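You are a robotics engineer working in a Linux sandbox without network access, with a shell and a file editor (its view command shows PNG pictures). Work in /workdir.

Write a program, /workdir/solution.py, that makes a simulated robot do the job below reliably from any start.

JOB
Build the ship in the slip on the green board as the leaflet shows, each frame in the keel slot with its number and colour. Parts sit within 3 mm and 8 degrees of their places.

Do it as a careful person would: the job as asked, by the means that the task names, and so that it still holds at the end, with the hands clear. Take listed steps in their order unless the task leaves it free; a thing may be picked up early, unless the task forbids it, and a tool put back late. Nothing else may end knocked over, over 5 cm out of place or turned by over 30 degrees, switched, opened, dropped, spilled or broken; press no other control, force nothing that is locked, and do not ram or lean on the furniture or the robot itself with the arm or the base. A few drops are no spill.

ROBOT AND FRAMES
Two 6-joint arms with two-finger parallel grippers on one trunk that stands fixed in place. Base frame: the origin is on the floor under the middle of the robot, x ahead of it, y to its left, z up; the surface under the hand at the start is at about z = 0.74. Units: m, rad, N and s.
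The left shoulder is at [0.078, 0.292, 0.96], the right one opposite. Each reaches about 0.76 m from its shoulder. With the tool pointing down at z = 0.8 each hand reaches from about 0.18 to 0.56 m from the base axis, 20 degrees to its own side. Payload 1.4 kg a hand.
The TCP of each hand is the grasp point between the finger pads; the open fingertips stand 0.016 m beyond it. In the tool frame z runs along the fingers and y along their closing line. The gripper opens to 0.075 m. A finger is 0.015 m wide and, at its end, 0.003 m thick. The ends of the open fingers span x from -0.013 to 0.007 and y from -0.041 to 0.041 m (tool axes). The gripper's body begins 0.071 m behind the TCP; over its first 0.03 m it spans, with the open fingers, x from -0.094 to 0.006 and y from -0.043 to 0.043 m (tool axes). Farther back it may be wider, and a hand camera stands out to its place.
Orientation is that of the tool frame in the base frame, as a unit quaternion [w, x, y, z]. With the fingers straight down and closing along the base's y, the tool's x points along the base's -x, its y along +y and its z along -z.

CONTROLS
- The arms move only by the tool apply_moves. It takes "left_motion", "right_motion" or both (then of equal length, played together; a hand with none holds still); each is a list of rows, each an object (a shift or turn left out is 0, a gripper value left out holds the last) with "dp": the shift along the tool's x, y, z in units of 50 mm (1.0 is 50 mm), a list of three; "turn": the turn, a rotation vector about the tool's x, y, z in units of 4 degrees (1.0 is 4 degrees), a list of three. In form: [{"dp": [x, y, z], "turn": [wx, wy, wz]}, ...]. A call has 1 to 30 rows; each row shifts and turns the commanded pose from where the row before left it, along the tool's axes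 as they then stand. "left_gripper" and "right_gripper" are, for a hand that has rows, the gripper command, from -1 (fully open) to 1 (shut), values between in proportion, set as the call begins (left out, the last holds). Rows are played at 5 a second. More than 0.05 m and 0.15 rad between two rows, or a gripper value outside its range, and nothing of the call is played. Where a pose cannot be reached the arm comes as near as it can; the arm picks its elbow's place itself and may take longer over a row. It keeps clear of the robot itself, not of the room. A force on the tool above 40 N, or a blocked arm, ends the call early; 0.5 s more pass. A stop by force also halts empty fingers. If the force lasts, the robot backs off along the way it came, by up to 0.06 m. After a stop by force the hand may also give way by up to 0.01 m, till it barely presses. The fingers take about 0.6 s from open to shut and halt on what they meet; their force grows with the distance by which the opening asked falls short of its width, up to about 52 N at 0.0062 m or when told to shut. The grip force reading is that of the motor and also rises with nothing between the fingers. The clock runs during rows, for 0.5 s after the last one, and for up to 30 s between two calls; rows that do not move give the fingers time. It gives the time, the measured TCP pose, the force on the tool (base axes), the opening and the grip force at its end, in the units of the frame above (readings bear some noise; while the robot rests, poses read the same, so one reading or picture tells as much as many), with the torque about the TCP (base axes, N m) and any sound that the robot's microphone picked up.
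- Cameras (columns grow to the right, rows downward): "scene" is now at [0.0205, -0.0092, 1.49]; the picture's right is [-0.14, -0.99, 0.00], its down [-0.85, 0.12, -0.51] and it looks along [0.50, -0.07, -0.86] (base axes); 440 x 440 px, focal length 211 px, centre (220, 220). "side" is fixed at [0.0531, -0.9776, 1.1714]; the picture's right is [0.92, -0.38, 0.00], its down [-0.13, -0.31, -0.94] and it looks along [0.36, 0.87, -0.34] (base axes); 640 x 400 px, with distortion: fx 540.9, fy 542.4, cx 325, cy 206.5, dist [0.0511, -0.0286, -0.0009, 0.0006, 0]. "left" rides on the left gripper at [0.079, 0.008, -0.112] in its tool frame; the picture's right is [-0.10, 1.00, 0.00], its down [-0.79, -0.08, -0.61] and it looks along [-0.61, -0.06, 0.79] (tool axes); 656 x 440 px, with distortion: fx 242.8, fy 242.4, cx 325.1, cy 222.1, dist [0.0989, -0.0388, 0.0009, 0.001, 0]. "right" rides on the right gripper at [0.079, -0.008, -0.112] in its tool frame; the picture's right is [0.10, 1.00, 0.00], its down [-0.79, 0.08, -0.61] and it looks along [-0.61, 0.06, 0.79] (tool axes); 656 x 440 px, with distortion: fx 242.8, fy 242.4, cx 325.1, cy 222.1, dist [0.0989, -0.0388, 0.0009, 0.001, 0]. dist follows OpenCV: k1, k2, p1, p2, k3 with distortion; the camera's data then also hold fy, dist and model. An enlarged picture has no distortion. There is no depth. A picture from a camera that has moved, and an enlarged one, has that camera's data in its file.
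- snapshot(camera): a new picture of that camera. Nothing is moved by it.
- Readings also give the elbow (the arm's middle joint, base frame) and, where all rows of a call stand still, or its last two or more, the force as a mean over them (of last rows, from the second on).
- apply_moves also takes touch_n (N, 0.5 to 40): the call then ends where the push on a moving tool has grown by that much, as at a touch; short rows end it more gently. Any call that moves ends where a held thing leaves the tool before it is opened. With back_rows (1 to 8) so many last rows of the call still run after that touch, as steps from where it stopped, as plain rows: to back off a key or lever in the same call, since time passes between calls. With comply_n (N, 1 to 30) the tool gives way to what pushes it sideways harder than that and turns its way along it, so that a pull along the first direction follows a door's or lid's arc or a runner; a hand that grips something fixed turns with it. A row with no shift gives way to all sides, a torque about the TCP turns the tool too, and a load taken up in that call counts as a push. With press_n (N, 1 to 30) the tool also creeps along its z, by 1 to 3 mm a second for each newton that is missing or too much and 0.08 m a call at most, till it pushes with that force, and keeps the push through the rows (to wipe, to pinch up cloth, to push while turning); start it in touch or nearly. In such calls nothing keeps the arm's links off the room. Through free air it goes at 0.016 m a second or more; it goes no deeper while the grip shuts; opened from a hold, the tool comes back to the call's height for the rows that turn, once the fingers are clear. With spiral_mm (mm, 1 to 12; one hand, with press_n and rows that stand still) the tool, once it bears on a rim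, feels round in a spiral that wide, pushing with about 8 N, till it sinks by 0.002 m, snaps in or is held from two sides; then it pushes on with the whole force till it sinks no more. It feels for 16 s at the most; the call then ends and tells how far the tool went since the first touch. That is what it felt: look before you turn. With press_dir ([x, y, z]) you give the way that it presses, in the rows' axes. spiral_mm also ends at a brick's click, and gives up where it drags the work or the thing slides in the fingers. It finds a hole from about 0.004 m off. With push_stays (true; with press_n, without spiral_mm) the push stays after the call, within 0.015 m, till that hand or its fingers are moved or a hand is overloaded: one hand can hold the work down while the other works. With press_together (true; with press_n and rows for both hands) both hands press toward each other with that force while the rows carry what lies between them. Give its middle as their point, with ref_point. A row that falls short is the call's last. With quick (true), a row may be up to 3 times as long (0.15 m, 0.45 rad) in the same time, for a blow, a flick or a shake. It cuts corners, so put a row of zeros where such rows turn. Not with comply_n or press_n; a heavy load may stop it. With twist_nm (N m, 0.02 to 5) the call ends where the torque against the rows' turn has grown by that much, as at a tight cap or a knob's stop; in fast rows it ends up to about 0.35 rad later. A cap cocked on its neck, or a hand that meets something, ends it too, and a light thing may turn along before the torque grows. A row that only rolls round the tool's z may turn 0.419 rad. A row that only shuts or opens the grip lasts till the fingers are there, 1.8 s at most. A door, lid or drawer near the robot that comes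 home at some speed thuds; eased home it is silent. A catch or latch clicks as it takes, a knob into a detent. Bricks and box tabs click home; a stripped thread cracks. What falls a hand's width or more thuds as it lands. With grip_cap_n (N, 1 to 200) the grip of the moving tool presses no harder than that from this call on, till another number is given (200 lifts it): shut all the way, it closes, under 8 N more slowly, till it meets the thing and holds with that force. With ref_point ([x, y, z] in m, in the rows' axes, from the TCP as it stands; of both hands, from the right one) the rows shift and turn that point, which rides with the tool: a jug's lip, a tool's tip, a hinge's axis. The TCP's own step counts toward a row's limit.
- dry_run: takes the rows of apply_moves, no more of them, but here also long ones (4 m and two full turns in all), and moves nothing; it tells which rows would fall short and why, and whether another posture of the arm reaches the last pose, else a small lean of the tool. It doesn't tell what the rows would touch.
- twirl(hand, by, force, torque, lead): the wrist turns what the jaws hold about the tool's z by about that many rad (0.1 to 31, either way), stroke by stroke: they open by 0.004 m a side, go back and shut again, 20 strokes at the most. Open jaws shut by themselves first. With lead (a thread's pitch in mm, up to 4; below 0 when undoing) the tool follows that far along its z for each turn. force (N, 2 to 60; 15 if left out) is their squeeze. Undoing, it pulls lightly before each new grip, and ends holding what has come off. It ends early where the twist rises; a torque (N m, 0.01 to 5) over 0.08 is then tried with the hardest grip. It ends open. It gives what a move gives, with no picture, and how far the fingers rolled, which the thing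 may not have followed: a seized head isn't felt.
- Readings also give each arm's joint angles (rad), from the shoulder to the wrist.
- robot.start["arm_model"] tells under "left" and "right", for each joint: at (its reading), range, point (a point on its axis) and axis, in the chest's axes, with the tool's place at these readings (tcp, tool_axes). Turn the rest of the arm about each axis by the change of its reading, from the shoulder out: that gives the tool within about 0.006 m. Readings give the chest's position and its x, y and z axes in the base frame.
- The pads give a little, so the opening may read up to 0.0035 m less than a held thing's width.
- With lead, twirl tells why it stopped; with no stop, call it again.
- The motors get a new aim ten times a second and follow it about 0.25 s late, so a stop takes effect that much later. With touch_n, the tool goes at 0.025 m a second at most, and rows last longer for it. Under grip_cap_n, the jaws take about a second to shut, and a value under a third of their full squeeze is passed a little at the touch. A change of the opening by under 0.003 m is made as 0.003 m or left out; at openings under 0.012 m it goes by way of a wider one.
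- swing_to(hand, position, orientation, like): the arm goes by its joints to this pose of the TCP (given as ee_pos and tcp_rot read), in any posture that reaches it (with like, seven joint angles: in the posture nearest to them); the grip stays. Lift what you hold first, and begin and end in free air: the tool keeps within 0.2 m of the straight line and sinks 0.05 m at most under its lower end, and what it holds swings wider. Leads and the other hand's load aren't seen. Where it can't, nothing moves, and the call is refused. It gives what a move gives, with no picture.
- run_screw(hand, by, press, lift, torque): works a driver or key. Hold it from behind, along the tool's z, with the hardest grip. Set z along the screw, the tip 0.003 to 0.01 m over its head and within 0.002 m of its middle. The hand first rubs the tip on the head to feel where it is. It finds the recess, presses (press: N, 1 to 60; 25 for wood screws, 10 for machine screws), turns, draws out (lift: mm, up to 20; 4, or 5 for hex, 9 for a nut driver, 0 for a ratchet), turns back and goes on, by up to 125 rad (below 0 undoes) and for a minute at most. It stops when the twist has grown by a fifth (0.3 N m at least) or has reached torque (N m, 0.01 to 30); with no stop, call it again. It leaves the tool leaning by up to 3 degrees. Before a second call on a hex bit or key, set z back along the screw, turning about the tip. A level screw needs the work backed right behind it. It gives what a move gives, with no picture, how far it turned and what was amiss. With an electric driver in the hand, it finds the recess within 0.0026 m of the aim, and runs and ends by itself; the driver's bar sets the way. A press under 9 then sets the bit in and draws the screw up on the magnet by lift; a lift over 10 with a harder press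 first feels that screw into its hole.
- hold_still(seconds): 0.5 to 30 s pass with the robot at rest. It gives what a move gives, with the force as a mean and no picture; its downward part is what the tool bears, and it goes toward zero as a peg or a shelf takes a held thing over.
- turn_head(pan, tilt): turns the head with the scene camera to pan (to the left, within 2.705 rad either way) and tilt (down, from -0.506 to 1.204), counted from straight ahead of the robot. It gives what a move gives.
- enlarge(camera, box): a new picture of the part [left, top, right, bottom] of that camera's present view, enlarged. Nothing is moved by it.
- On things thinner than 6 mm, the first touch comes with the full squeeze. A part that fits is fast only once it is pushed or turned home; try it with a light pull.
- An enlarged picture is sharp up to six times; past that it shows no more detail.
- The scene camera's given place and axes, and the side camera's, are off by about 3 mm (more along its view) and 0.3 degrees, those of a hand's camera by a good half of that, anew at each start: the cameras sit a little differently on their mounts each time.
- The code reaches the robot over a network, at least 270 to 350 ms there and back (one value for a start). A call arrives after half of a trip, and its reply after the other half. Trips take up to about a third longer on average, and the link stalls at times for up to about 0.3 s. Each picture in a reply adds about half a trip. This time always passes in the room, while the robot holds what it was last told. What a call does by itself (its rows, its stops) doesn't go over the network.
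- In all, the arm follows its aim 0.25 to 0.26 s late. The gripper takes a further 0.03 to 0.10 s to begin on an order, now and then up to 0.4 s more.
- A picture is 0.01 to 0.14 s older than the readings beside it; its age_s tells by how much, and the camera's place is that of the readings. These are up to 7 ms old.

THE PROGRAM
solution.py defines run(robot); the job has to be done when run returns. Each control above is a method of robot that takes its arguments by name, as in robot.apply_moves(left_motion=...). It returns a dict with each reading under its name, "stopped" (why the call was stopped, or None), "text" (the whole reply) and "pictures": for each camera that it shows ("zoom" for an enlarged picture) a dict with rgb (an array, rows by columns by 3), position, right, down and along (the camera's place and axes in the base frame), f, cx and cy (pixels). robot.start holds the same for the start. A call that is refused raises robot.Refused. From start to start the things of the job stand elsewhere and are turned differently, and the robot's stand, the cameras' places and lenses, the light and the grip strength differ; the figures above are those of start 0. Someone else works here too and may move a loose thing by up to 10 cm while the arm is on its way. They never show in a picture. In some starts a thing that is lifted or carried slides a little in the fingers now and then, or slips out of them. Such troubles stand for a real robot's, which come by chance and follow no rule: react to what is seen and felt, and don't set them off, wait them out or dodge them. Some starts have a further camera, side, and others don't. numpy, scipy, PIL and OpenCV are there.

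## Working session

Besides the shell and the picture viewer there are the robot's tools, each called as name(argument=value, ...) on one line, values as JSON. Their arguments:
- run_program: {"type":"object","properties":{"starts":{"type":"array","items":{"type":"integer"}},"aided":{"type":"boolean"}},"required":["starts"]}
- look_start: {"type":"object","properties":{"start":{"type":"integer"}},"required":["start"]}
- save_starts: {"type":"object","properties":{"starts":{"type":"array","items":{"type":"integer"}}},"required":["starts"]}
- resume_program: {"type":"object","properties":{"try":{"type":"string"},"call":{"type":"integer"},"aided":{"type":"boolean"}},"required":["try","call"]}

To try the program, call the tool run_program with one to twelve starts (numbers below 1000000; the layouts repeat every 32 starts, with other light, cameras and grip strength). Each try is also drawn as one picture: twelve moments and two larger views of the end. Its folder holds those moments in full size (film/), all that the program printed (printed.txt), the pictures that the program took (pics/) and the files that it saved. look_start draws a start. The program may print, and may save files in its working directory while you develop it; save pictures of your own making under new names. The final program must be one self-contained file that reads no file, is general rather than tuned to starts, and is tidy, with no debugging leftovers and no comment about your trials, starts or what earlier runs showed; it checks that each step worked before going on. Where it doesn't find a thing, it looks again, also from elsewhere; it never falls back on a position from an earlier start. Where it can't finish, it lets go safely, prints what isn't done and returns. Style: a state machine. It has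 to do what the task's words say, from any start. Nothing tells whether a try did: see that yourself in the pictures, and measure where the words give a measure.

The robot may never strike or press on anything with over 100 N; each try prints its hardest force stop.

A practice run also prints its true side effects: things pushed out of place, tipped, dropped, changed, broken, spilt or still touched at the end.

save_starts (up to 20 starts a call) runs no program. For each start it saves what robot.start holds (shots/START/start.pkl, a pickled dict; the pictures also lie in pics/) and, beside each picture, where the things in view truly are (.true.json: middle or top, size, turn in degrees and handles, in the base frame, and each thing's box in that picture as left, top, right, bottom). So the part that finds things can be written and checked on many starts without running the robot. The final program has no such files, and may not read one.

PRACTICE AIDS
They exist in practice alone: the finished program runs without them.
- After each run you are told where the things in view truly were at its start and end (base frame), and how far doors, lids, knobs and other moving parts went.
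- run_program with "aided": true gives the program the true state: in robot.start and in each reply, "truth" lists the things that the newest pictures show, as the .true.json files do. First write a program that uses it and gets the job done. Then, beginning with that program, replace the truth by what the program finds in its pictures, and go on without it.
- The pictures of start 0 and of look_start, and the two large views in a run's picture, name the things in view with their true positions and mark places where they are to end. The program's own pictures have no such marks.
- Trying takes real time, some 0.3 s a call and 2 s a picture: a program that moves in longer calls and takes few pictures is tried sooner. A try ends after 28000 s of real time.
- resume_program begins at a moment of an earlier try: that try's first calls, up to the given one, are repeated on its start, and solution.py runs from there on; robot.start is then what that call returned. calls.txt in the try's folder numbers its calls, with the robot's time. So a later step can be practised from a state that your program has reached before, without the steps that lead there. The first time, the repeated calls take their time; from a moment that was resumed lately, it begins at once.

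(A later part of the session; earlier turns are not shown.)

```bash
cd /workdir && cat src/40_vision.py
```

```text
# ----------------------------------------------------------------------------- seeing
# The models are drawn as a camera would see them, and their poses are changed until the drawn
# edges and grid lines lie on those of the pictures.

TINT_SPREAD = np.array([0.5, 0.2, 0.22], np.float32)    # how far a surface may stray from its colour
TINT_STEP = np.array([0.2, 0.09, 0.11], np.float32)     # a step in colour that makes a fair edge


def tint(rgb):
    """Log brightness and two log colour ratios."""
    r, g, b = np.moveaxis(np.log(np.maximum(rgb, 0) + np.float32(10)), -1, 0)
    return np.stack([0.4 * r + 0.45 * g + 0.15 * b, r - g, b - g], -1)


def shade(up):
    """Share of a surface's colour that shows, by the upward part of its normal."""
    return np.array([0.56, 0.56, 0.5]) + np.where(up > 0, 0.46, 0.12)[:, None] * up[:, None]


def camera_pose(picture):
    axes = np.array([picture["right"], picture["down"], picture["along"]]).T
    return pose(picture["position"], square_up(axes))


class View:
    """An undistorted picture and the camera node that took it."""

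    def __init__(self, picture, camera):
        self.camera = camera
        self.f, self.centre = picture["f"], np.array([picture["cx"], picture["cy"]]) - 0.5
        self.rgb = cv2.GaussianBlur(np.asarray(picture["rgb"], np.float32), (0, 0), 0.6)
        self.height, self.width = self.rgb.shape[:2]
        self.gain = None

    def pixels(self, seen):
        return self.f * seen[..., :2] / np.maximum(seen[..., 2:], 1e-3) + self.centre

    def project(self, points):
        return self.pixels(apply(inv(self.camera.pose), points))

    def around(self, points, margin):
        """The piece of the view that shows the points, with a margin in pixels."""
        uv, size = self.project(points), np.array([self.width, self.height])
        low = np.clip(uv.min(0) - margin, 0, size - 8).astype(int)
        high = np.clip(uv.max(0) + margin, low + 8, size).astype(int)
        piece = copy.copy(self)
        piece.rgb, piece.centre = self.rgb[low[1]:high[1], low[0]:high[0]], self.centre - low
        piece.width, piece.height = high - low
        return piece

    def inside(self, uv, margin=0):
        return ((uv >= margin) & (uv <= np.array([self.width, self.height]) - 1 - margin)).all(-1)

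    def sample(self, uv, image=None):
        return cv2.remap(self.rgb if image is None else image, uv.astype(np.float32), None, cv2.INTER_LINEAR,
                         borderMode=cv2.BORDER_REPLICATE)


def cut_near(loop, near=0.02):
    out = []
    for a, b in zip(loop, np.roll(loop, -1, 0)):
        if a[2] >= near:
            out.append(a)
        if (a[2] >= near) != (b[2] >= near):
            out.append(a + (b - a) * (near - a[2]) / (b[2] - a[2]))
    return np.array(out).reshape(-1, 3)


class Drawing:
    """Bodies as a view should show them: per pixel the face, and per face its colour and body."""

    def __init__(self, view, bodies):
        self.view = view
        self.nearness = np.zeros((view.height, view.width), np.float32)
        self.face = np.zeros((view.height, view.width), np.int32)
        colours, owners = [np.zeros((1, 3))], [[-1]]
        to_camera, count = inv(view.camera.pose), 1
        for index, body in enumerate(bodies):
            T, shape = body.pose, body.shape
            self.paint(shape, to_camera @ T, count)
            colours.append(shape.colours * shade(shape.normals @ T[2, :3]))
            owners.append([index] * len(shape.normals))
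            count += len(shape.normals)
        self.colours, self.owners = np.vstack(colours).astype(np.float32), np.concatenate(owners)
        if view.gain is None:
            view.gain = self.exposure()

    def paint(self, shape, T, offset):
        view, first = self.view, shape.first[:-1]
        seen, normals = apply(T, shape.points), shape.normals @ T[:3, :3].T
        plane = np.sum(seen[first] * normals, 1)
        uv = view.pixels(seen)
        near, far = np.minimum.reduceat(seen[:, 2], first), np.maximum.reduceat(seen[:, 2], first)
        low, high = np.minimum.reduceat(uv, first), np.maximum.reduceat(uv, first)
        size = np.array([view.width, view.height])
        shown = (plane < -1e-6) & (far > 0.02) & (((high >= 0) & (low < size)).all(1) | (near < 0.02))
        for k in np.flatnonzero(shown):
            span = slice(shape.first[k], shape.first[k + 1])
            if near[k] < 0.02:
                loops = [view.pixels(cut_near(loop)) for loop in np.split(seen[span], shape.cuts[k])]
                loops = [loop for loop in loops if len(loop)]
                low[k], high[k] = np.vstack(loops).min(0), np.vstack(loops).max(0)
            else:
                loops = np.split(uv[span], shape.cuts[k]) if len(shape.cuts[k]) else [uv[span]]
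            x0, y0 = max(int(low[k, 0]), 0), max(int(low[k, 1]), 0)
            x1, y1 = min(int(high[k, 0]) + 2, view.width), min(int(high[k, 1]) + 2, view.height)
            if x1 <= x0 or y1 <= y0:
                continue
            mask = np.zeros((y1 - y0, x1 - x0), np.uint8)
            cv2.fillPoly(mask, [np.rint((loop - (x0, y0)) * 8).astype(np.int32) for loop in loops], 1, shift=3)
            a, b, c = (normals[k] / plane[k]).tolist()
            xs = (np.arange(x0, x1, dtype=np.float32) - float(view.centre[0])) * (a / view.f)
            ys = (np.arange(y0, y1, dtype=np.float32) - float(view.centre[1])) * (b / view.f) + c
            nearness = np.clip(xs + ys[:, None], float(1 / far[k]), float(1 / max(near[k], 0.02)))
            front = (nearness > self.nearness[y0:y1, x0:x1]) & mask.view(bool)
            np.copyto(self.nearness[y0:y1, x0:x1], nearness, where=front)
            np.copyto(self.face[y0:y1, x0:x1], offset + k, where=front)

    def exposure(self):
        """Per colour, how much brighter the picture is than the drawing."""
        drawn, seen = self.colours[self.face[::4, ::4]].reshape(-1, 3), self.view.rgb[::4, ::4].reshape(-1, 3)
        alike = (drawn.sum(1) > 200) & (np.abs(tint(drawn) - tint(seen)) < (0.9, 0.3, 0.35)).all(1)
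        if alike.sum() < 200:
            return np.ones(3, np.float32)
        return np.median((seen[alike] + 5) / (drawn[alike] + 5), 0).astype(np.float32)

    def at(self, uv):
        x, y = np.clip(np.rint(uv).astype(int), 0, (self.view.width - 1, self.view.height - 1)).T
        return self.face[y, x], 1 / np.maximum(self.nearness[y, x], 1e-3)


def points_along(view, T, starts, ends, spacing):
    """Points spread over the segments, `spacing` pixels apart: own place, pixel, direction and depth."""
    a, b = apply(T, starts), apply(T, ends)
    length = norm(b - a, axis=1)
    depth = np.maximum(np.minimum(a[:, 2], b[:, 2]), 0.1)
    counts = np.floor(length * view.f / depth / 2 + RNG.random(len(a))).astype(int)
    which = np.repeat(np.arange(len(a)), counts)
    share = ((np.arange(len(which)) - np.repeat(np.cumsum(counts) - counts, counts) + 0.5) / counts[which])[:, None]
    own = starts[which] + share * (ends - starts)[which]
    seen = apply(T, own)
    uv = view.pixels(seen)
    step = view.pixels(seen + ((b - a)[which] / counts[which, None])) - uv
    run = np.floor(np.cumsum(np.minimum(norm(step, axis=1), spacing)) / spacing)
    keep = (np.diff(run, prepend=0) > 0) & (seen[:, 2] > 0.03) & view.inside(uv, 4)
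    return own[keep], uv[keep], unit(step[keep]), seen[keep, 2]


class Marks:
    """Points on one body's edges or grid lines, with the places across them where the picture has the like."""
    CHOICES = 4

    def __init__(self, drawing, index, body, reach, printed):
        view, shape = drawing.view, body.shape
        self.view, self.body, self.printed = view, body, printed
        T = inv(view.camera.pose) @ body.pose
        if printed:
            own, uv, along, depth = points_along(view, T, shape.lines[:, 0], shape.lines[:, 1], 22)
        else:
            edges = shape.edges
            sight = inv(T)[:3, 3] - edges[:, :3]
            front_a, front_b = np.sum(sight * edges[:, 6:9], 1) > 0, np.sum(sight * edges[:, 9:12], 1) > 0
            edges = edges[np.where(edges[:, 12] > 0, front_a != front_b, front_a | front_b)]
            span = norm(shape.high - shape.low) * view.f / max(T[2, 3], 0.1)
            own, uv, along, depth = points_along(view, T, edges[:, :3], edges[:, 3:6], np.clip(span / 40, 3, 9))
        across = np.c_[-along[:, 1], along[:, 0]]
        (face_a, depth_a), (face_b, depth_b) = drawing.at(uv - 2 * across), drawing.at(uv + 2 * across)
        mine_a, mine_b = drawing.owners[face_a] == index, drawing.owners[face_b] == index
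        tint_a, tint_b = tint(drawing.colours[face_a]), tint(drawing.colours[face_b])
        contrast = norm((tint_b - tint_a) / TINT_STEP, axis=1)
        if printed:
            keep = mine_a & mine_b & (view.f * 0.02 / depth > 12)
        else:
            clear = np.minimum(depth_a, depth_b) > depth * (1 - 5 / view.f) - 0.0005
            keep = clear & (mine_a | mine_b) & (contrast > 0.9) & (np.minimum(face_a, face_b) > 0)
        self.own, self.uv, self.across, self.depth = own[keep], uv[keep], across[keep], depth[keep]
        if len(self.own):
            steps = int(np.clip(reach * view.f / np.median(self.depth), 2.5, 60)) + 4
            self.search(along[keep], tint_a[keep], tint_b[keep], steps)

    def search(self, along, tint_a, tint_b, steps):
        view = self.view
        offsets = np.arange(-steps, steps + 1)
        line = self.uv[:, None] + offsets[None, :, None] * self.across[:, None]
        slides = (-4, -2, 0, 2, 4) if self.printed else (-1.5, 0, 1.5)
        profile = sum(view.sample(line + slide * along[:, None]) for slide in slides) / (len(slides) * view.gain)
        colour = tint(profile)
        if self.printed:
            before, after = colour[:, :-6], colour[:, 6:]
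            light = colour[..., 0]
            response = (light[:, 2:-4] + 2 * light[:, 3:-3] + light[:, 4:-2]) / 4 - (before + after)[..., 0] / 2
            strength = np.clip((light[:, 3:-3] - np.maximum(before, after)[..., 0] - 0.02) / 0.08, 0, 1)
        else:
            before, after = colour[:, 1:-5], colour[:, 5:-1]
            response = norm(profile[:, 4:-2] - profile[:, 2:-4], axis=2)
            expected = (tint_b - tint_a) / TINT_STEP
            size = norm(expected, axis=1, keepdims=True)
            step = np.sum((colour[:, 4:-2] - colour[:, 2:-4]) / TINT_STEP * (expected / size)[:, None], 2)
            strength = np.clip((step - 0.15) / (0.35 * np.minimum(size, 4)), 0, 1)
        stray = (((before - tint_a[:, None]) / TINT_SPREAD) ** 2 + ((after - tint_b[:, None]) / TINT_SPREAD) ** 2)
        strength = strength / (1 + (stray.sum(2) / 5) ** 2)
        left, middle, right = response[:, :-2], response[:, 1:-1], response[:, 2:]
        strength = strength[:, 1:-1] * ((middle > left) & (middle >= right)) * view.inside(line[:, 4:-4], 2)
        place = offsets[4:-4] + 0.5 * (left - right) / np.minimum(left - 2 * middle + right, -1e-6)
        best = np.argsort(-strength, axis=1)[:, :self.CHOICES]
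        self.strength = np.take_along_axis(strength, best, 1)
        self.offset = np.where(self.strength > 0, np.take_along_axis(place, best, 1), 0)

    def slope(self, node):
        """How the marks move across themselves, in pixels, for a twist of the node in its own axes."""
        sign = int(self.body.rides_on(node)) - int(self.view.camera.rides_on(node))
        if sign == 0:
            return np.zeros((len(self.own), 6))
        ray = (self.uv - self.view.centre) / self.view.f
        push = np.c_[self.across, -np.sum(self.across * ray, 1)] * (self.view.f / self.depth)[:, None]
        to_node = inv(node.pose)
        push = push @ (to_node @ self.view.camera.pose)[:3, :3].T
        return sign * np.c_[push, np.cross(apply(to_node @ self.body.pose, self.own), push)]

    def misses(self):
        return self.offset - np.sum((self.view.project(apply(self.body.pose, self.own)) - self.uv) * self.across, 1)[:, None]

    def agreement(self):
        """For each mark, from 0 to 1, how well the picture bears it out."""
        width = np.maximum(1.0, 0.0003 * self.view.f / self.depth)[:, None]
        return np.max(np.minimum(2 * self.strength, 1) * np.exp(-0.5 * (self.misses() / width) ** 2), 1)


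def leeway(shift, turn, pivot=(0, 0, 0), axes=np.eye(3)):
    """The twists by which a node may well be off: shifts along `axes` and turns about them through `pivot`."""
    shift, turn = axes * np.broadcast_to(shift, 3), axes * np.broadcast_to(turn, 3)
    return np.block([[shift, skew(pivot) @ turn], [np.zeros((3, 3)), turn]])


class Fit:
    """Moves the nodes in `free` (node: leeway) until the bodies in `watched` match the views."""

    def __init__(self, views, bodies, watched, free, reaches, starts=24):
        self.free = free
        self.base = {node: node.local for node in free}
        self.spans = dict(zip(free, np.split(np.arange(sum(b.shape[1] for b in free.values())),
                                             np.cumsum([b.shape[1] for b in free.values()]))))
        self.x = np.zeros(sum(len(span) for span in self.spans.values()))
        self.spread = np.eye(len(self.x))
        for stage, reach in enumerate(reaches):
            self.marks = []
            for view in views:
                drawing = Drawing(view, bodies)
                for body in watched:
                    for printed in (False, True)[:1 + bool(len(body.shape.lines))]:
                        marks = Marks(drawing, bodies.index(body), body, reach, printed)
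                        if len(marks.own):
                            self.marks.append(marks)
            if self.marks and free:
                self.solve(reach, starts if stage == 0 else 1)

    def solve(self, reach, starts):
        marks = self.marks
        slope = np.vstack([np.hstack([m.slope(node) @ basis for node, basis in self.free.items()]) for m in marks])
        offset = np.vstack([m.offset for m in marks]) + (slope @ self.x)[:, None]
        strength = np.vstack([m.strength for m in marks])
        per_metre = np.concatenate([m.view.f / m.depth for m in marks])
        fine = np.hypot(0.5, 0.00012 * per_metre)
        x = self.x + RNG.standard_normal((starts, len(self.x))) * (np.arange(starts) > 0)[:, None]
        widest = reach / (4 if starts > 1 else 2.5)
        for blur in np.r_[np.geomspace(widest, 0.0001, 10), 0, 0, 0]:
            width = np.hypot(fine, blur * per_metre)
            miss = offset - (x @ slope.T)[:, :, None]
            like = strength * np.exp(-0.5 * (miss / width[:, None]) ** 2)
            share = like / (like.sum(2, keepdims=True) + 0.1)
            weight = 0.25 / width ** 2
            normal = np.einsum("sn,ni,nj->sij", share.sum(2) * weight, slope, slope, optimize=True) + np.eye(x.shape[1])
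            x = np.linalg.solve(normal, ((np.sum(share * offset, 2) * weight) @ slope)[..., None])[..., 0]
        best = np.argmax(0.25 * np.log(like.sum(2) + 0.1).sum(1) - 0.5 * np.sum(x * x, 1))
        self.x, self.spread = x[best], inv(normal[best])
        for node, basis in self.free.items():
            node.local = self.base[node] @ twist_pose(basis @ self.x[self.spans[node]])

    def undo(self):
        for node, local in self.base.items():
            node.local = local

    def covariance(self, node):
        span = self.spans[node]
        return self.free[node] @ self.spread[np.ix_(span, span)] @ self.free[node].T

    def support(self, bodies=None, view=None, printed=None):
        """The share of the marks that the pictures bear out, and how many marks there are."""
        values = [m.agreement() for m in self.marks if (bodies is None or m.body in bodies)
                  and view in (None, m.view) and printed in (None, m.printed)]
        values = np.concatenate(values) if values else np.zeros(0)
        return values.sum() / (len(values) + 3), len(values)


def match_colours(view, bodies, tool, basis):
    """Moves a tool that may be far off, within its leeway, until its camera sees the drawn colours."""
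    drawing = Drawing(view, bodies)
    uv = RNG.random((2500, 2)) * (view.width - 1, view.height - 1)
    face, depth = drawing.at(uv)
    fixed = np.array([not body.rides_on(tool) for body in bodies] + [False])
    keep = fixed[drawing.owners[face]]
    points = (np.c_[(uv - view.centre) / view.f, np.ones(len(uv))] * depth[:, None])[keep]
    expected = tint(drawing.colours[face[keep]])
    free = (fixed[drawing.owners[drawing.face]] | (drawing.face == 0)).astype(np.float32)
    seen = tint(cv2.GaussianBlur(view.rgb, (0, 0), 1.5) / view.gain)
    mount, middle, spread = view.camera.local, np.zeros(6), np.eye(6)
    for count in (1200, 500, 400, 300, 300, 300, 300):
        tries = RNG.multivariate_normal(middle, spread, count)
        uv = view.pixels(apply(inv(twist_pose(tries @ basis.T) @ mount) @ mount, points))
        weight = view.inside(uv) * view.sample(uv, free)
        stray = np.sum(((view.sample(uv, seen) - expected) / TINT_SPREAD) ** 2, 2)
        score = np.sum(weight / (1 + stray / 3), 1) / (weight.sum(1) + 20) - 0.0005 * np.sum(tries ** 2, 1)
        best = tries[np.argsort(-score)[:30]]
        middle, spread = best.mean(0), 1.5 * np.cov(best.T)
    tool.local = tool.local @ twist_pose(basis @ middle)
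```

```bash
cd /workdir && cat src/60_find.py src/65_bench.py dbg.py sm.py lg
```

```text
# ----------------------------------------------------------------------------- finding

BOARD_LEVEL = 0.745


def guess_board(view):
    """The pose of the green board to about a centimetre, and how well the picture fits it."""
    cell = 0.005
    grid = np.stack(np.meshgrid(np.arange(-0.1, 1, cell), np.arange(-1, 1, cell), [BOARD_LEVEL], indexing="ij"), -1)[:, :, 0]
    uv = view.project(grid)
    colour = tint(view.sample(uv))
    green = (colour[..., 1] < -0.2) & (colour[..., 2] < 0.02)
    wood = (colour[..., 1] > 0.05) & (colour[..., 2] < -0.15)
    evidence = (view.inside(uv) * (green - 0.5 * wood)).astype(np.float32)
    x, y = np.ogrid[-0.235:0.2351:cell, -0.46:0.4601:cell]
    on_board = (x > BOARD_X[0] * MM) & (x < BOARD_X[1] * MM) & (np.abs(y) < BOARD_Y[1] * MM)
    pattern = np.where(on_board, 1, -1.0 * (x < BOARD_X[1] * MM + 0.03)).astype(np.float32) / on_board.sum()
    score = cv2.filter2D(evidence, -1, pattern, borderType=cv2.BORDER_CONSTANT)
    return pose(grid[np.unravel_index(np.argmax(score), score.shape)]), score.max()


def joined(tiles):
    """One picture out of enlarged pictures that a camera took from one place."""
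    f = tiles[0]["f"]
    lows = np.array([(-tile["cx"], -tile["cy"]) for tile in tiles]) * [[f / tile["f"]] for tile in tiles]
    sizes = np.array([tile["rgb"].shape[1::-1] for tile in tiles]) * [[f / tile["f"]] for tile in tiles]
    origin = lows.min(0)
    size = np.rint((lows + sizes).max(0) - origin).astype(int)
    rgb = np.zeros((size[1], size[0], 3), np.uint8)
    for tile, low in zip(tiles, lows):
        scale = f / tile["f"]
        warp = np.c_[scale * np.eye(2), low - origin + (scale - 1) / 2]
        cv2.warpAffine(tile["rgb"], warp, size.tolist(), rgb, cv2.INTER_LINEAR, cv2.BORDER_TRANSPARENT)
    return dict(tiles[0], rgb=rgb, cx=-origin[0], cy=-origin[1])


def density(stray, spread):
    spread = np.array(spread, np.float32)
    return np.exp(-0.5 * np.sum((stray / spread) ** 2, -1)) / (15.7 * spread.prod())


class Evidence:
    """Tells where a part's colours would explain a view better than the known bodies do."""
    ODD = 0.03                                           # density of colours that nothing explains

    def __init__(self, view, bodies):
        drawing = Drawing(view, bodies)
        seen = tint(cv2.GaussianBlur(view.rgb, (0, 0), 1.0) / view.gain)
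        stray, owners = seen - tint(drawing.colours)[drawing.face], drawing.owners[drawing.face]
        for index in np.flatnonzero(np.bincount(owners[owners >= 0]) > owners.size / 20):
            stray[owners == index] -= np.median(stray[::3, ::3][owners[::3, ::3] == index], 0)
        shadow = np.array([0.3, 0, 0], np.float32)
        usual = 0.7 * density(stray, (0.15, 0.06, 0.07)) + 0.3 * density(stray + shadow, (0.35, 0.1, 0.12))
        self.view = view
        self.table = np.dstack([seen, np.log(usual + self.ODD), drawing.nearness]).reshape(-1, 5)

    def gains(self, uv, colours):
        view = self.view
        cell = np.clip(np.rint(uv).astype(int), 0, (view.width - 1, view.height - 1))
        row = self.table[cell[..., 1] * view.width + cell[..., 0]]
        gain = np.log(density(row[..., :3] - colours, (0.33, 0.11, 0.14)) + self.ODD) - row[..., 3]
        return np.clip(gain / 3, -1, 1) * view.inside(uv), row[..., 4]

    def score(self, part, poses, count):
        """For each pose, the share of the part that is seen, less what is belied or runs on beyond it."""
        shape, view, pick = part.shape, self.view, RNG.permutation(len(part.faces))[:count]
        normals = shape.normals[part.faces[pick]]
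        colours = tint(shape.colours[part.faces[pick]] * shade(normals @ poses[0, 2, :3])).astype(np.float32)
        T = (inv(view.camera.pose) @ poses).astype(np.float32)
        seen, middle = apply(T, part.surface[pick].astype(np.float32)), apply(T, shape.middle[None])
        facing = np.maximum(-unit(middle) @ T[:, :3, :3] @ normals.T, 0)[:, 0]
        gains, nearness = self.gains(view.pixels(seen), colours)
        shown = nearness * (seen[..., 2] - 0.003) < 1
        angles = np.arange(12) * np.pi / 6
        ring = 0.55 * norm(shape.high - shape.low) * np.c_[np.cos(angles), np.sin(angles), np.zeros(12)]
        beyond = np.maximum(self.gains(view.pixels(middle + ring), colours.mean(0))[0], 0).mean(1)
        return np.sum(facing * shown * gains, 1) / (facing.sum(1) + 1e-6) - 0.7 * beyond

    def likely_poses(self, part, rest, board, middle, half, count):
        """The best few poses, apart from each other, for the part resting within a rectangle on the board."""
        size, turns = part.size, part.kind.turns if tilt_of(rest) < 0.1 else 1
        tries = int(np.prod(half) / min(size, 0.1) ** 2 * 4000 / np.clip(turns, 0.1 / size, 16)) + 200
        places = np.c_[middle + half * RNG.uniform(-1, 1, (tries, 2)), RNG.uniform(-np.pi, np.pi, tries)]
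        lots = np.array_split(places, 1 + tries // 4000)
        places = places[np.argsort(-np.concatenate([self.score(part, board @ standing(lot) @ rest, 60) for lot in lots]))[:80]]
        for wobble in (1, 0.6, 0.3):
            shifts = RNG.normal(0, wobble * np.array([size / 20, size / 20, min(0.015 / size, 0.4)]), (12, 80, 3))
            shifts[0] = 0
            scores = self.score(part, board @ standing((places + shifts).reshape(-1, 3)) @ rest, 300).reshape(12, 80)
            places, scores = (places + shifts)[scores.argmax(0), np.arange(80)], scores.max(0)
        best = []
        for index in np.argsort(-scores):
            gaps = places[best] - places[index]
            if ((norm(gaps[:, :2], axis=1) > size / 4) | ((np.cos(gaps[:, 2] * turns) < 0.8) & (turns <= 4))).all():
                best.append(index)
        return board @ standing(places[best[:count]]) @ rest


def over_edge(places):
    """How far points in the board's axes lie outside the board."""
    low, high = np.array([BOARD_X, BOARD_Y]).T * MM
    return np.maximum(low - places[..., :2], places[..., :2] - high).max(-1)


def standing(places):
    """Upright poses in the board's axes for rows of x, y and yaw."""
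    heights = -BOARD_THICK * MM * np.clip(over_edge(places) / 0.01, 0, 1)
    return pose(np.c_[places[:, :2], heights], rot(places[:, 2:] * (0, 0, 1)))


class Workbench:
    """What is known to stand on the bench, and how it is found."""
    WHOLE = np.array([-0.035, -0.03]), np.array([0.215, 0.48])     # middle and half sizes, in the board's axes

    def __init__(self, robot):
        self.robot = robot
        self.board = Body(board_shape(), pose())
        self.slip, self.stands = Body(slip_shape(), pose(), self.board), Body(stands_shape(), pose(), self.board)
        self.landmarks = [self.board, self.slip, self.stands]
        self.backdrop = [Body(bench_shape(), pose(), self.board), Body(SHELF, pose())]
        self.parts = kit(self.slip)
        self.placed = False

    def known_parts(self, but=None):
        return [part for part in self.parts if part.found and part is not but]

    def bodies(self, but=None):
        return self.landmarks + self.backdrop + self.known_parts(but)

    def relief(self, but=None):
        return Relief(self.board.pose, self.landmarks + self.known_parts(but))

    def head_picture(self, box=None):
        whole = [0, 0, *self.robot.start["pictures"]["scene"]["rgb"].shape[1::-1]]
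        return self.robot.enlarge(camera="scene", box=box or whole)["pictures"]["zoom"]

    def face_board(self):
        """Turns the head to the board, and places the board roughly."""
        for pan in (0, -0.6, 0.6):
            self.robot.turn_head(pan=pan, tilt=1.05)
            picture = self.head_picture()
            place, score = guess_board(View(picture, Node(camera_pose(picture))))
            if score > 0.35:
                self.board.local = place
                self.robot.turn_head(pan=float(np.arctan2(place[1, 3], 1)), tilt=1.05)
                return
        raise Trouble("the green board is not in sight")

    def overview(self):
        """A sharp view of the whole board from the head camera, put together from enlarged pieces."""
        if not self.placed:
            self.face_board()
        picture = self.head_picture()
        camera, side = Node(camera_pose(picture)), picture["rgb"].shape[0]
        middle, half = self.WHOLE
        spots = np.c_[middle + half * RNG.uniform(-1, 1, (2000, 2)), RNG.uniform(0, 0.05, 2000)]
        uv = np.clip(View(picture, camera).project(apply(self.board.pose, spots)), 0, side - 1)
        step = int(side / 5.5)
        origin = (uv.min(0) + uv.max(0) - step * np.ceil(np.ptp(uv, axis=0) / step)) // 2
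        corners = np.clip(origin + step * np.unique((uv - origin) // step, axis=0), 0, side - step).astype(int)
        view = View(joined([self.head_picture([*c.tolist(), *(c + step).tolist()]) for c in corners]), camera)
        free = {camera: leeway((0.003, 0.003, 0.005), 0.3 * DEG)}
        if not self.placed:
            free[self.board] = leeway((0.006, 0.006, 0), (0, 0, 0.5 * DEG))
        fit = Fit([view], self.bodies(), [self.board, self.slip], free, [0.015, 0.006, 0.003], 60)
        if min(fit.support([self.board])[0], fit.support([self.slip])[0]) < 0.35:
            raise Trouble("the board and the slip do not look as they should")
        self.placed = True
        return view

    def resting_leeway(self, part, shift, turn):
        """How a part on the board may be off; one that lies over the board's edge may also be tilted."""
        outside = over_edge(apply(part.local, part.shape.corners))
        tilt = 0.3 * DEG + (outside.min() < 0.002 < outside.max() + 0.004) * min(0.005 / part.size, 7 * DEG)
        pivot = part.shape.middle
        if part.kind.stands and tilt_of(part.pose) < 0.5:
            tilt, pivot = 1.2 * DEG, np.zeros(3)
        sink = 0.0002 + 0.0015 * (outside.max() > -0.002)
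        return part.leeway((shift, shift, sink), (tilt, tilt, turn), pivot, part.pose[:3, :3].T)

    def guesses(self, part, evidence, area, fallen):
        """Yields lots of poses that the part may have, with their odds: in a stand, upright, and on a side."""
        if part.kind.stands:
            poses = self.board.pose @ standing(np.c_[part.kind.stands, np.zeros(len(part.kind.stands))] * MM)
            taken = [other.pose[:3, 3] for other in self.known_parts(but=part)]
            poses = [T for T in poses if all(norm(T[:3, 3] - place) > 0.01 for place in taken)]
            yield 1.35, sorted(poses, key=lambda T: -evidence.score(part, T[None], 2000)[0])[:2]
        for rest in part.rests if fallen else part.rests[:not part.kind.stands]:
            yield 1 - 0.1 * tilt_of(rest), evidence.likely_poses(part, rest, self.board.pose, *area, 5)

    def find(self, part, view, area=WHOLE, others=(), doubtful=True):
        """Looks for a loose part in the view. A doubtful or fallen find counts only if `doubtful` says so."""
        bodies = self.bodies(but=part) + list(others)
        evidence, results = Evidence(view, bodies), [(0, part.pose)]
        for odds, poses in self.guesses(part, evidence, area, doubtful):
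            results += [(odds * merit, T) for merit, T in (self.verify(part, T, evidence, bodies) for T in poses)]
            if max(merit for merit, _ in results) > 1.2:
                break
        merit, best = max(results, key=lambda result: result[0])
        part.put(best, self.board)
        part.found = merit > (0.7 if doubtful else 1.2)
        return merit

    def verify(self, part, T, evidence, bodies):
        """Fits the part's edges to the view from a guessed pose; gives the merit of the fit and the pose."""
        part.put(T, self.board)
        shift = np.clip(part.size / 25, 0.002, 0.006)
        piece = evidence.view.around(apply(T, part.shape.corners), 40)
        free = {part: self.resting_leeway(part, shift, np.clip(0.004 / part.size, 3 * DEG, 10 * DEG))}
        fit = Fit([piece], bodies + [part], [part], free, [3 * shift, 0.003, 0.002], 30)
        support, score = fit.support()[0], evidence.score(part, part.pose[None], 2000)[0]
        return (support > 0.42) * (score > 0.1) * (support + score), part.pose

    def survey(self, view):
        """Looks in the view for all parts that are not yet found, the large ones first."""
        for doubtful in (False, True):
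            for part in sorted(self.parts, key=lambda part: (not part.kind.stands, -part.size)):
                if not part.found:
                    self.find(part, view, doubtful=doubtful)



# ---- development instrumentation
import os, time, pickle, traceback
LIMIT = int(os.environ.get('X', 0)) or __LIMIT__
SKIP = __SKIP__
_log = open('log.txt', 'w', buffering=1)
_n = [0]; _moves = open('moves.pkl', 'wb')
np.set_printoptions(precision=1, suppress=True, linewidth=250)
def L(*a): print(*a, file=_log)
def _overlay(view, fit):
    im = np.clip(view.rgb, 0, 255).astype(np.uint8)[:, :, ::-1].copy()
    for m in fit.marks:
        for p, a in zip(view.project(apply(m.body.pose, m.own)), m.agreement()):
            c = (0, 0, 255) if a < 0.4 else ((255, 255, 0) if m.printed else ((255, 0, 0) if m.body not in fit.free else (255, 0, 255)))
            x, y = np.rint(p).astype(int); im[max(y, 0):y + 2, max(x, 0):x + 2] = c
    return im
class _Robot:
    def __init__(s, r): s.r, s.start, s.Refused, s.calls, s.last = r, r.start, r.Refused, 0, r.start
    def __getattr__(s, k):
        def f(**kw):
            s.calls += 1; out = getattr(s.r, k)(**kw)
            if k != 'enlarge': pickle.dump((s.calls, k, kw, {a: b for a, b in out.items() if a != 'pictures'}), _moves); _moves.flush()
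            if 'truth' in out: s.truth = out['truth']
            if k == 'apply_moves':
                s.last = out
                if out['stopped']: L('   STOP', out['stopped'])
            return out
        return f
def _wrap(B):
    global Fit
    F0 = Fit
    class Fit(F0):
        def __init__(s, views, bodies, watched, free, reaches, starts=24):
            super().__init__(views, bodies, watched, free, reaches, starts)
            arm = next((a for a in B.arms if a.tool in free), None)
            if arm:
                _n[0] += 1; cv2.imwrite(f'f{_n[0]:03d}.jpg', _overlay(views[0], s), [1, 85])
                t = pose_twist(inv(s.base[arm.tool]) @ arm.tool.local)
                txt = f'   f{_n[0]:03d} tool{t[:3] / MM}{t[3:] / DEG} lm {s.support(B.bench.landmarks)[0]:.2f}/{s.support(B.bench.landmarks)[1]}'
                for node in free:
                    if node is not arm.tool:
                        t = pose_twist(inv(s.base[node]) @ node.local); su = s.support([node] if node is not arm.camera else arm.fingers)
                        txt += f' | {getattr(node, "name", "cam")} {su[0]:.2f}/{su[1]} {t[:3] / MM}{t[3:] / DEG}'
                L(txt)
    def state(name):
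        f = getattr(B, name)
        def g():
            L(f'[{B.robot.calls} t={B.robot.last.get("time", 0):.0f} real={time.time() - t0:.0f}] {name} {B.part.name if B.part else ""}')
            if name == 'choose' and sum(p.seated for p in B.bench.parts) >= LIMIT: return B.finish
            try: out = f()
            except Exception as e: L('   EXC', repr(e)); raise
            if name == 'check' and 'truth' in B.robot.__dict__:
                th = B.robot.truth; th = th['things'] if isinstance(th, dict) else th
                me = apply(B.part.pose, B.part.shape.middle); t = min(th, key=lambda t: norm(t['centre'] - me))
                L('   TRUTH', t['name'], t['centre'], t.get('foot_top_z'), t['yaw'], t['tilt'], 'mine', me / MM)
            if name == 'survey':
                L('   missing', [p.name for p in B.bench.parts if not p.found])
            if name == 'choose' and B.plan:
                p = B.plan; L(f'   plan {B.part.name} {p.arm.hand} cost {p.cost:.1f} spot {apply(p.grip, PAD) / MM} lean {np.degrees(np.arcsin(-p.grip[2, 0])):.0f} to {getattr(p.place.host, "name", "board/slip")} {p.place.local[:3, 3] / MM}')
            return out
        g.__name__ = name; setattr(B, name, g)
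    t0 = time.time()
    for name in __STATES__: state(name)
    off0 = B.gaps; ta0 = B.tool_at; gate = [0]
    def tool_at(g): gate[0] = g[0]; return ta0(g)
    def gaps():
        g = off0(); pl = B.plan.place; t = pose_twist(inv(pl.host.pose @ pl.local) @ B.part.pose); G = g / MM; long = np.ptp(B.part.kind.ends)
        L(f'      gate {gate[0]:g} f{_n[0]:03d} {G[0]}{G[1] if long else ""} r{t[3:] / DEG} aim {B.aim[:1 + bool(long), :2].ravel() / MM} d {(B.arm.aimed_pose() - B.arm.tool.pose)[:3, 3] / MM} F {np.array(B.robot.last[B.arm.hand + "_force"])} w {B.arm.width / MM:.1f}')
        return g
    B.gaps = gaps; B.tool_at = tool_at
def run(robot):
    if 'arm_model' not in robot.start or 'left' not in robot.start.get('pictures', {}):
        base = pickle.load(open('/workdir/shots/__START__/start.pkl', 'rb'))
        robot.start = {**base, **{k: v for k, v in robot.start.items() if k != 'pictures'}}
    B = Builder(_Robot(robot)); _wrap(B)
    for p in B.bench.parts[:SKIP]:
        p.local, p.parent, p.found, p.seated = p.seat, p.host, True, True
    try: B.run()
    except Exception as e: L(traceback.format_exc()); print('CRASH', repr(e))
#!/usr/bin/env python3
# sm.py RUNPREFIX [-v part]: one line per part attempt
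import sys,re,glob
for d in sorted(glob.glob(f'/workdir/runs/{sys.argv[1]}*'),key=lambda d:(d.split('_')[0],int(d.split('start')[1].split('_')[0]))):
    try: lines=open(d+'/log.txt').read().split('\n')
    except FileNotFoundError: continue
    out=[]; cur=None; t='?'
    for l in lines:
        m=re.match(r'\[(\d+) t=(\d+) real=(\d+)\] (\w+) ?(.*)',l)
        if m:
            t=m[2]
            if m[4]=='approach': out.append(f'{m[5].replace("frame ","f").replace(" ","_")}@{m[1]}{arm}:'); last=None
            elif m[4] in('seek','survey') and out: out[-1]+=f' <{m[4]}@{m[1]}>'
            continue
        m=re.match(r'\s+plan .* (left|right) cost .* to (\S+) \[(.*)\]',l)
        if m: arm=m[1][0].upper()+('~' if m[2]=='board/slip' and 'keel' not in l else '')
        m=re.match(r'\s+gate (\S+)',l)
        if m and out:
            if m[1]==last: out[-1]=out[-1][:-1]+str(min(9,int(out[-1][-1])+1)) if out[-1][-1].isdigit() else out[-1]+'1'
            else: out[-1]+='1'
            last=m[1]
        if 'EXC' in l or 'STOP' in l or 'Error' in l or ('missing' in l and '[]' not in l):
            e='!'+l.strip().replace('EXC Trouble','')[:70]+' '; last=None
            if sum(o.startswith(e) for o in out)<3: out.append(e)
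    print(d.split('/')[-1],f't={t}',' '.join(out))
#!/bin/bash
sed 's/  */ /g; s/\[ /[/g; s/ \]/]/g' runs/$1*/log.txt
```

```bash
cd /workdir && ./sm.py 025 | cut -c1-900; ls runs | tail -8; ./lg 025_start6 | grep -v "^ f[0-9]" | sed -n 1,60p | cut -c1-220
```

```text
025_start0 t=845 keel@22R:5111 f1@57L:3122 f2@85L:2111 f3@106L:4111 f4@131L:4221 f5@160L:4121 f6@187L:3171 f7@223L:3251 f8@256L:4131 f9@287R:2111 aft_deck@309R:4131 fore_deck@340R:31 !('the fore deck does not go in') 3331 deckhouse@380R:311 !('the deckhouse sits 2.9 mm and 0.9 degrees off')  !('the right arm cannot reach that far')  !('the right arm cannot reach that far')  !('the right arm cannot reach that far') 
025_start1 t=574 keel@20R:3113 f1@55L:4111 f2@81L:3111 f3@104L:3111 f4@127L:2111 f5@149L:4121 f6@176L:2151 f7@206L:3151 f8@237L:2121 f9@260L:1 !('the left arm cannot reach that far')  !('the left arm cannot reach that far')  !('the left arm cannot reach that far') 
025_start6 t=455 keel@22R:3785111332 !('the keel does not go in') 41211111531511223 !('the keel does not go in') 229 !('the keel does not go in') 
022_start6
023_start0
023_start6
024_start0
024_start6
025_start0
025_start1
025_start6
[0 t=0 real=0] prepare 
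[4 t=7 real=5] survey 
 missing []
[16 t=7 real=30] choose 
 plan keel right cost 2.3 spot [0. 0. 49.] lean 14 to board/slip [0. 0. 14.]
[16 t=7 real=32] calibrate keel
[22 t=42 real=53] choose keel
 plan keel right cost 1.5 spot [0. 0. 49.] lean 14 to board/slip [0. 0. 14.]
[22 t=42 real=55] approach keel
[24 t=50 real=60] grasp keel
[30 t=63 real=72] carry keel
[32 t=67 real=77] line_up keel
 gate 19 f008 [-2.5 -0.1 17.9][-2.1 -0.4 29.8] r[2.7 0.1 -0.1] aim [-0.6 -0.4 -0.6 -0.4] d [1.1 0.1 1.1] F [0.1 0.9 -0.4] w 4.3
 gate 19 f009 [-1.3 -0.8 19.7][-0.7 -1.1 31.5] r[2.7 0. -0.1] aim [-0.6 -0.4 -0.6 -0.4] d [0.3 0.1 -0.1] F [-0.2 1.6 0.] w 4.3
[36 t=76 real=92] work_in keel
 gate 19 f009 [-1.3 -0.8 19.7][-0.7 -1.1 31.5] r[2.7 0. -0.1] aim [-0.6 -0.4 -0.6 -0.4] d [0.3 0.1 -0.1] F [-0.2 1.6 0.] w 4.3
 gate 6 f010 [-2. -2.2 12.5][-0.7 -2.6 26.] r[3. 0.2 -0.3] aim [-0.6 -0.4 -0.6 -0.4] d [0.6 1.1 -6.2] F [0.2 0. 2.4] w 4.3
 gate 6 f011 [2. -0.7 13.7][1. -0.9 23.7] r[2.2 -0.3 0.2] aim [0.2 0.5 -0.3 0.7] d [-1.1 0.7 -6.4] F [0.4 -0.2 1.9] w 4.3
 gate 6 f012 [1.1 0.1 13.8][0.5 -0.2 25.5] r[2.6 -0.2 0.1] aim [-0.8 0.5 -0.8 0.7] d [-1. 0.2 -7.] F [0.5 1.3 2.6] w 4.3
 gate 6 f013 [1. 0.3 11.1][1. 0.1 20.6] r[2.1 -0.6 -0.] aim [-0.8 0.5 -0.8 0.7] d [-3.2 -1.8 -6.6] F [1.8 2.3 4.] w 4.3
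 gate 6 f014 [-0.2 0.5 10.4][0.2 0.1 24.5] r[3.1 -0.2 -0.1] aim [-1.2 0.2 -1.1 0.4] d [-0.7 0. -4.6] F [-0.2 0.1 2.9] w 4.3
 gate 6 f015 [-0.3 0.9 9.][0.7 0.5 23.7] r[3.3 -0.6 -0.3] aim [-1.2 0.2 -1.1 0.4] d [-2.5 -0.9 -6.3] F [-0.3 0.2 2.3] w 4.3
 gate 6 f016 [0.6 0.1 9.7][-0.6 -0.2 22.5] r[2.9 -0.1 0.3] aim [-0.9 -0.4 -1.3 -0.1] d [-1. -0.5 -3.8] F [0.6 2. 2.6] w 4.3
 gate 3 f017 [3.5 -0. 8.7][3.2 -0.3 20.] r[2.5 -0.5 0.1] aim [-0.9 -0.4 -1.3 -0.1] d [-2.4 0. -9.6] F [-1.6 -1.3 3.8] w 4.3
 gate 3 f018 [-0.3 -1.4 8.8][0.1 -1.4 11.7] r[0.6 -0.5 -0.1] aim [-2.2 -0.4 -2.3 -0.] d [-2.1 1.1 -6.6] F [-0.7 -0.8 1.2] w 4.3
 gate 3 f019 [-0.7 0. 8.9][0.1 0. 11.2] r[0.5 -0.2 -0.2] aim [-1.6 0.2 -1.8 0.4] d [-1.2 0.7 -6.3] F [-1.7 -0.7 1.6] w 4.3
 gate 3 f020 [-0.9 -0.2 6.3][0.3 -0.2 9.5] r[0.7 -0.4 -0.3] aim [-1.6 0.2 -1.8 0.4] d [-3.1 -1.2 -7.5] F [2.4 2.2 3.] w 4.3
 gate 3 f021 [-0.8 0.3 5.2][0.4 0.2 11.5] r[1.4 -0.1 -0.3] aim [-0.9 0.1 -1.6 0.3] d [-0.6 0.9 -4.1] F [-2.2 -0.4 1.1] w 4.3
 gate 3 f022 [-0.7 0.3 5.1][0.5 0.2 10.2] r[1.1 -0.4 -0.3] aim [-0.9 0.1 -1.6 0.3] d [-2.2 -1.5 -6.7] F [2.8 1.6 1.4] w 4.3
 gate 3 f023 [-0.8 0.1 6.2][0.2 0. 9.7] r[0.8 -0.1 -0.2] aim [-0.5 -0.2 -1.5 -0.] d [-0.8 1.3 -3.4] F [-0.7 -0.5 0.6] w 4.3
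 gate 3 f024 [-0.7 -0.8 6.3][0.2 -0.8 8.1] r[0.4 -0.5 -0.2] aim [-0.5 -0.2 -1.5 -0.] d [-2.3 -0.6 -6.6] F [1.8 1.9 2.9] w 4.3
 gate -2 f025 [-0.9 -0.3 5.4][0.4 -0.4 8.9] r[0.8 -0.3 -0.3] aim [-0.5 -0.2 -1.5 -0.] d [-0.4 0.6 -8.3] F [-2.5 -2.1 1.8] w 4.3
 gate -2 f026 [-0.8 -0. 4.8][0.3 -0.1 8.9] r[0.9 -0.5 -0.3] aim [-0.5 -0.2 -1.5 -0.] d [-2.1 -0.4 -12.6] F [1.9 1.1 6.8] w 4.3
 gate -2 f027 [-0.8 -0.1 4.8][0.6 -0.1 8.7] r[0.9 -0.7 -0.3] aim [-0.5 -0.2 -1.5 -0.] d [-3.8 -0.9 -14.4] F [0.4 0. 6.5] w 4.3
 gate -2 f028 [-0.7 0.2 4.4][0.7 0.1 9.4] r[1.1 -1.2 -0.3] aim [-0.5 -0.2 -1.5 -0.] d [-5. -2.5 -17.6] F [1.1 0.8 7.6] w 4.3
 gate -2 f029 [-0.9 2.7 4.][0.6 2.6 10.4] r[1.4 -0.2 -0.3] aim [-0.3 -0.3 -1.5 -0.2] d [-0.3 -2.1 -9.1] F [0.2 0.1 3.6] w 4.3
 gate 3 f030 [-0.9 -0.8 5.8][0.5 -0.8 9.1] r[0.7 0.2 -0.3] aim [-0. -1.4 -1.5 -1.3] d [-0.7 -0.5 -3.8] F [-2.7 -1.3 0.8] w 4.3
 gate -2 f031 [-0.9 0.1 4.4][0.6 0.1 9.8] r[1.2 0.2 -0.3] aim [-0. -1.4 -1.5 -1.3] d [-0.8 -0.4 -8.9] F [-0.2 -1.1 3.6] w 4.3
 gate 3 f032 [-0.9 -1.2 5.5][0.3 -1.2 8.5] r[0.7 0.1 -0.3] aim [0.2 -1.1 -1.4 -1.] d [-0.7 0.5 -3.2] F [-1.9 -1. 1.] w 4.3
 gate -2 f033 [-0.8 -1. 5.1][0.4 -1. 8.9] r[0.8 0.1 -0.3] aim [0.2 -1.1 -1.4 -1.] d [-0.6 0.7 -8.6] F [-1.6 -1.9 3.5] w 4.3
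 gate -2 f034 [-0.7 -0.9 5.][0.4 -0.9 8.8] r[0.8 -0.3 -0.2] aim [0.2 -1.1 -1.4 -1.] d [-2. -0.7 -11.8] F [1.1 0.2 5.2] w 4.3
 gate -2 f035 [-0.8 -0.6 4.6][0.6 -0.7 9.6] r[1.1 -0.6 -0.3] aim [0.2 -1.1 -1.4 -1.] d [-3.3 -1.6 -14.9] F [-0.4 0.9 6.6] w 4.3
 gate 3 f036 [-0.9 -0.5 4.5][0.4 -0.6 10.3] r[1.3 -0.1 -0.3] aim [0.2 -0.7 -1.4 -0.6] d [-0.3 1.3 -4.] F [-1.7 -0.3 1.7] w 4.3
 gate 3 f037 [-0.9 -0.4 3.9][0.5 -0.4 10.5] r[1.5 -0.2 -0.3] aim [0.2 -0.7 -1.4 -0.6] d [-2. -0.3 -6.1] F [0.7 0.1 2.9] w 4.3
 gate 3 f038 [-0.9 -0.5 4.9][0.3 -0.5 9.4] r[1. 0.2 -0.3] aim [0.4 -0.4 -1.4 -0.3] d [-0.1 0.6 -3.1] F [-5.8 -3.3 -0.6] w 4.3
 gate -2 f039 [-0.9 -0.6 5.2][0.4 -0.6 9.3] r[0.9 0.2 -0.3] aim [0.4 -0.4 -1.4 -0.3] d [-0.3 0.7 -9.] F [-1.5 -1.8 3.7] w 4.3
 gate -2 f040 [-0.8 0.1 4.3][0.6 0.1 9.5] r[1.2 0. -0.3] aim [0.4 -0.4 -1.4 -0.3] d [-2.2 -0.3 -11.9] F [0.7 0.3 4.5] w 4.3
 EXC Trouble('the keel does not go in')
[100 t=194 real=301] recover keel
[101 t=196 real=306] carry keel
[103 t=198 real=310] line_up keel
 gate 19 f043 [-0.4 -0.3 20.1][0.4 -0.7 33.1] r[2.9 0.1 -0.2] aim [-0.6 -0.4 -0.6 -0.4] d [-0.6 0.2 -0.1] F [-2.4 -2. -0.2] w 4.3
 gate 19 f044 [-0.5 -1.5 17.4][-1.7 -1.8 30.3] r[2.9 0.2 0.3] aim [-0.6 -0.4 -0.6 -0.4] d [0.2 0.6 0.6] F [-1.4 0.1 -0.4] w 4.3
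 gate 19 f045 [-0.3 -1.5 20.4][-0.6 -1.8 32.3] r[2.7 0. 0.1] aim [-0.6 -0.4 -0.6 -0.4] d [0.1 0.3 0.1] F [-4.3 -2.5 -0.9] w 4.3
[109 t=212 real=333] work_in keel
 gate 19 f045 [-0.3 -1.5 20.4][-0.6 -1.8 32.3] r[2.7 0. 0.1] aim [-0.6 -0.4 -0.6 -0.4] d [0.1 0.3 0.1] F [-4.3 -2.5 -0.9] w 4.3
 gate 6 f046 [0.7 0.1 7.7][0.4 -0.3 21.9] r[3.2 -0.3 0.1] aim [-0.6 -0.4 -0.6 -0.4] d [-0.6 0.1 -2.5] F [-1.5 -0.9 -0.4] w 4.3
 gate 3 f047 [-1.1 -1.3 4.3][0.8 -1.4 10.2] r[1.3 0.3 -0.4] aim [-0.6 -0.4 -0.6 -0.4] d [0.2 0.2 -3.1] F [-4. -2.3 0.8] w 4.3
 gate 3 f048 [-0.8 -0.2 4.7][0.7 -0.2 9.3] r[1. -0.2 -0.3] aim [-0.2 0.1 -0.9 0.2] d [-0.3 0.5 -3.2] F [-2.2 -3. -0.2] w 4.3
 gate -2 f049 [-0.9 1.3 4.1][0.8 1.3 9.6] r[1.2 0.1 -0.4] aim [-0.2 0.1 -0.9 0.2] d [-0.7 0.3 -8.8] F [-2.1 -1. 2.4] w 4.3
```

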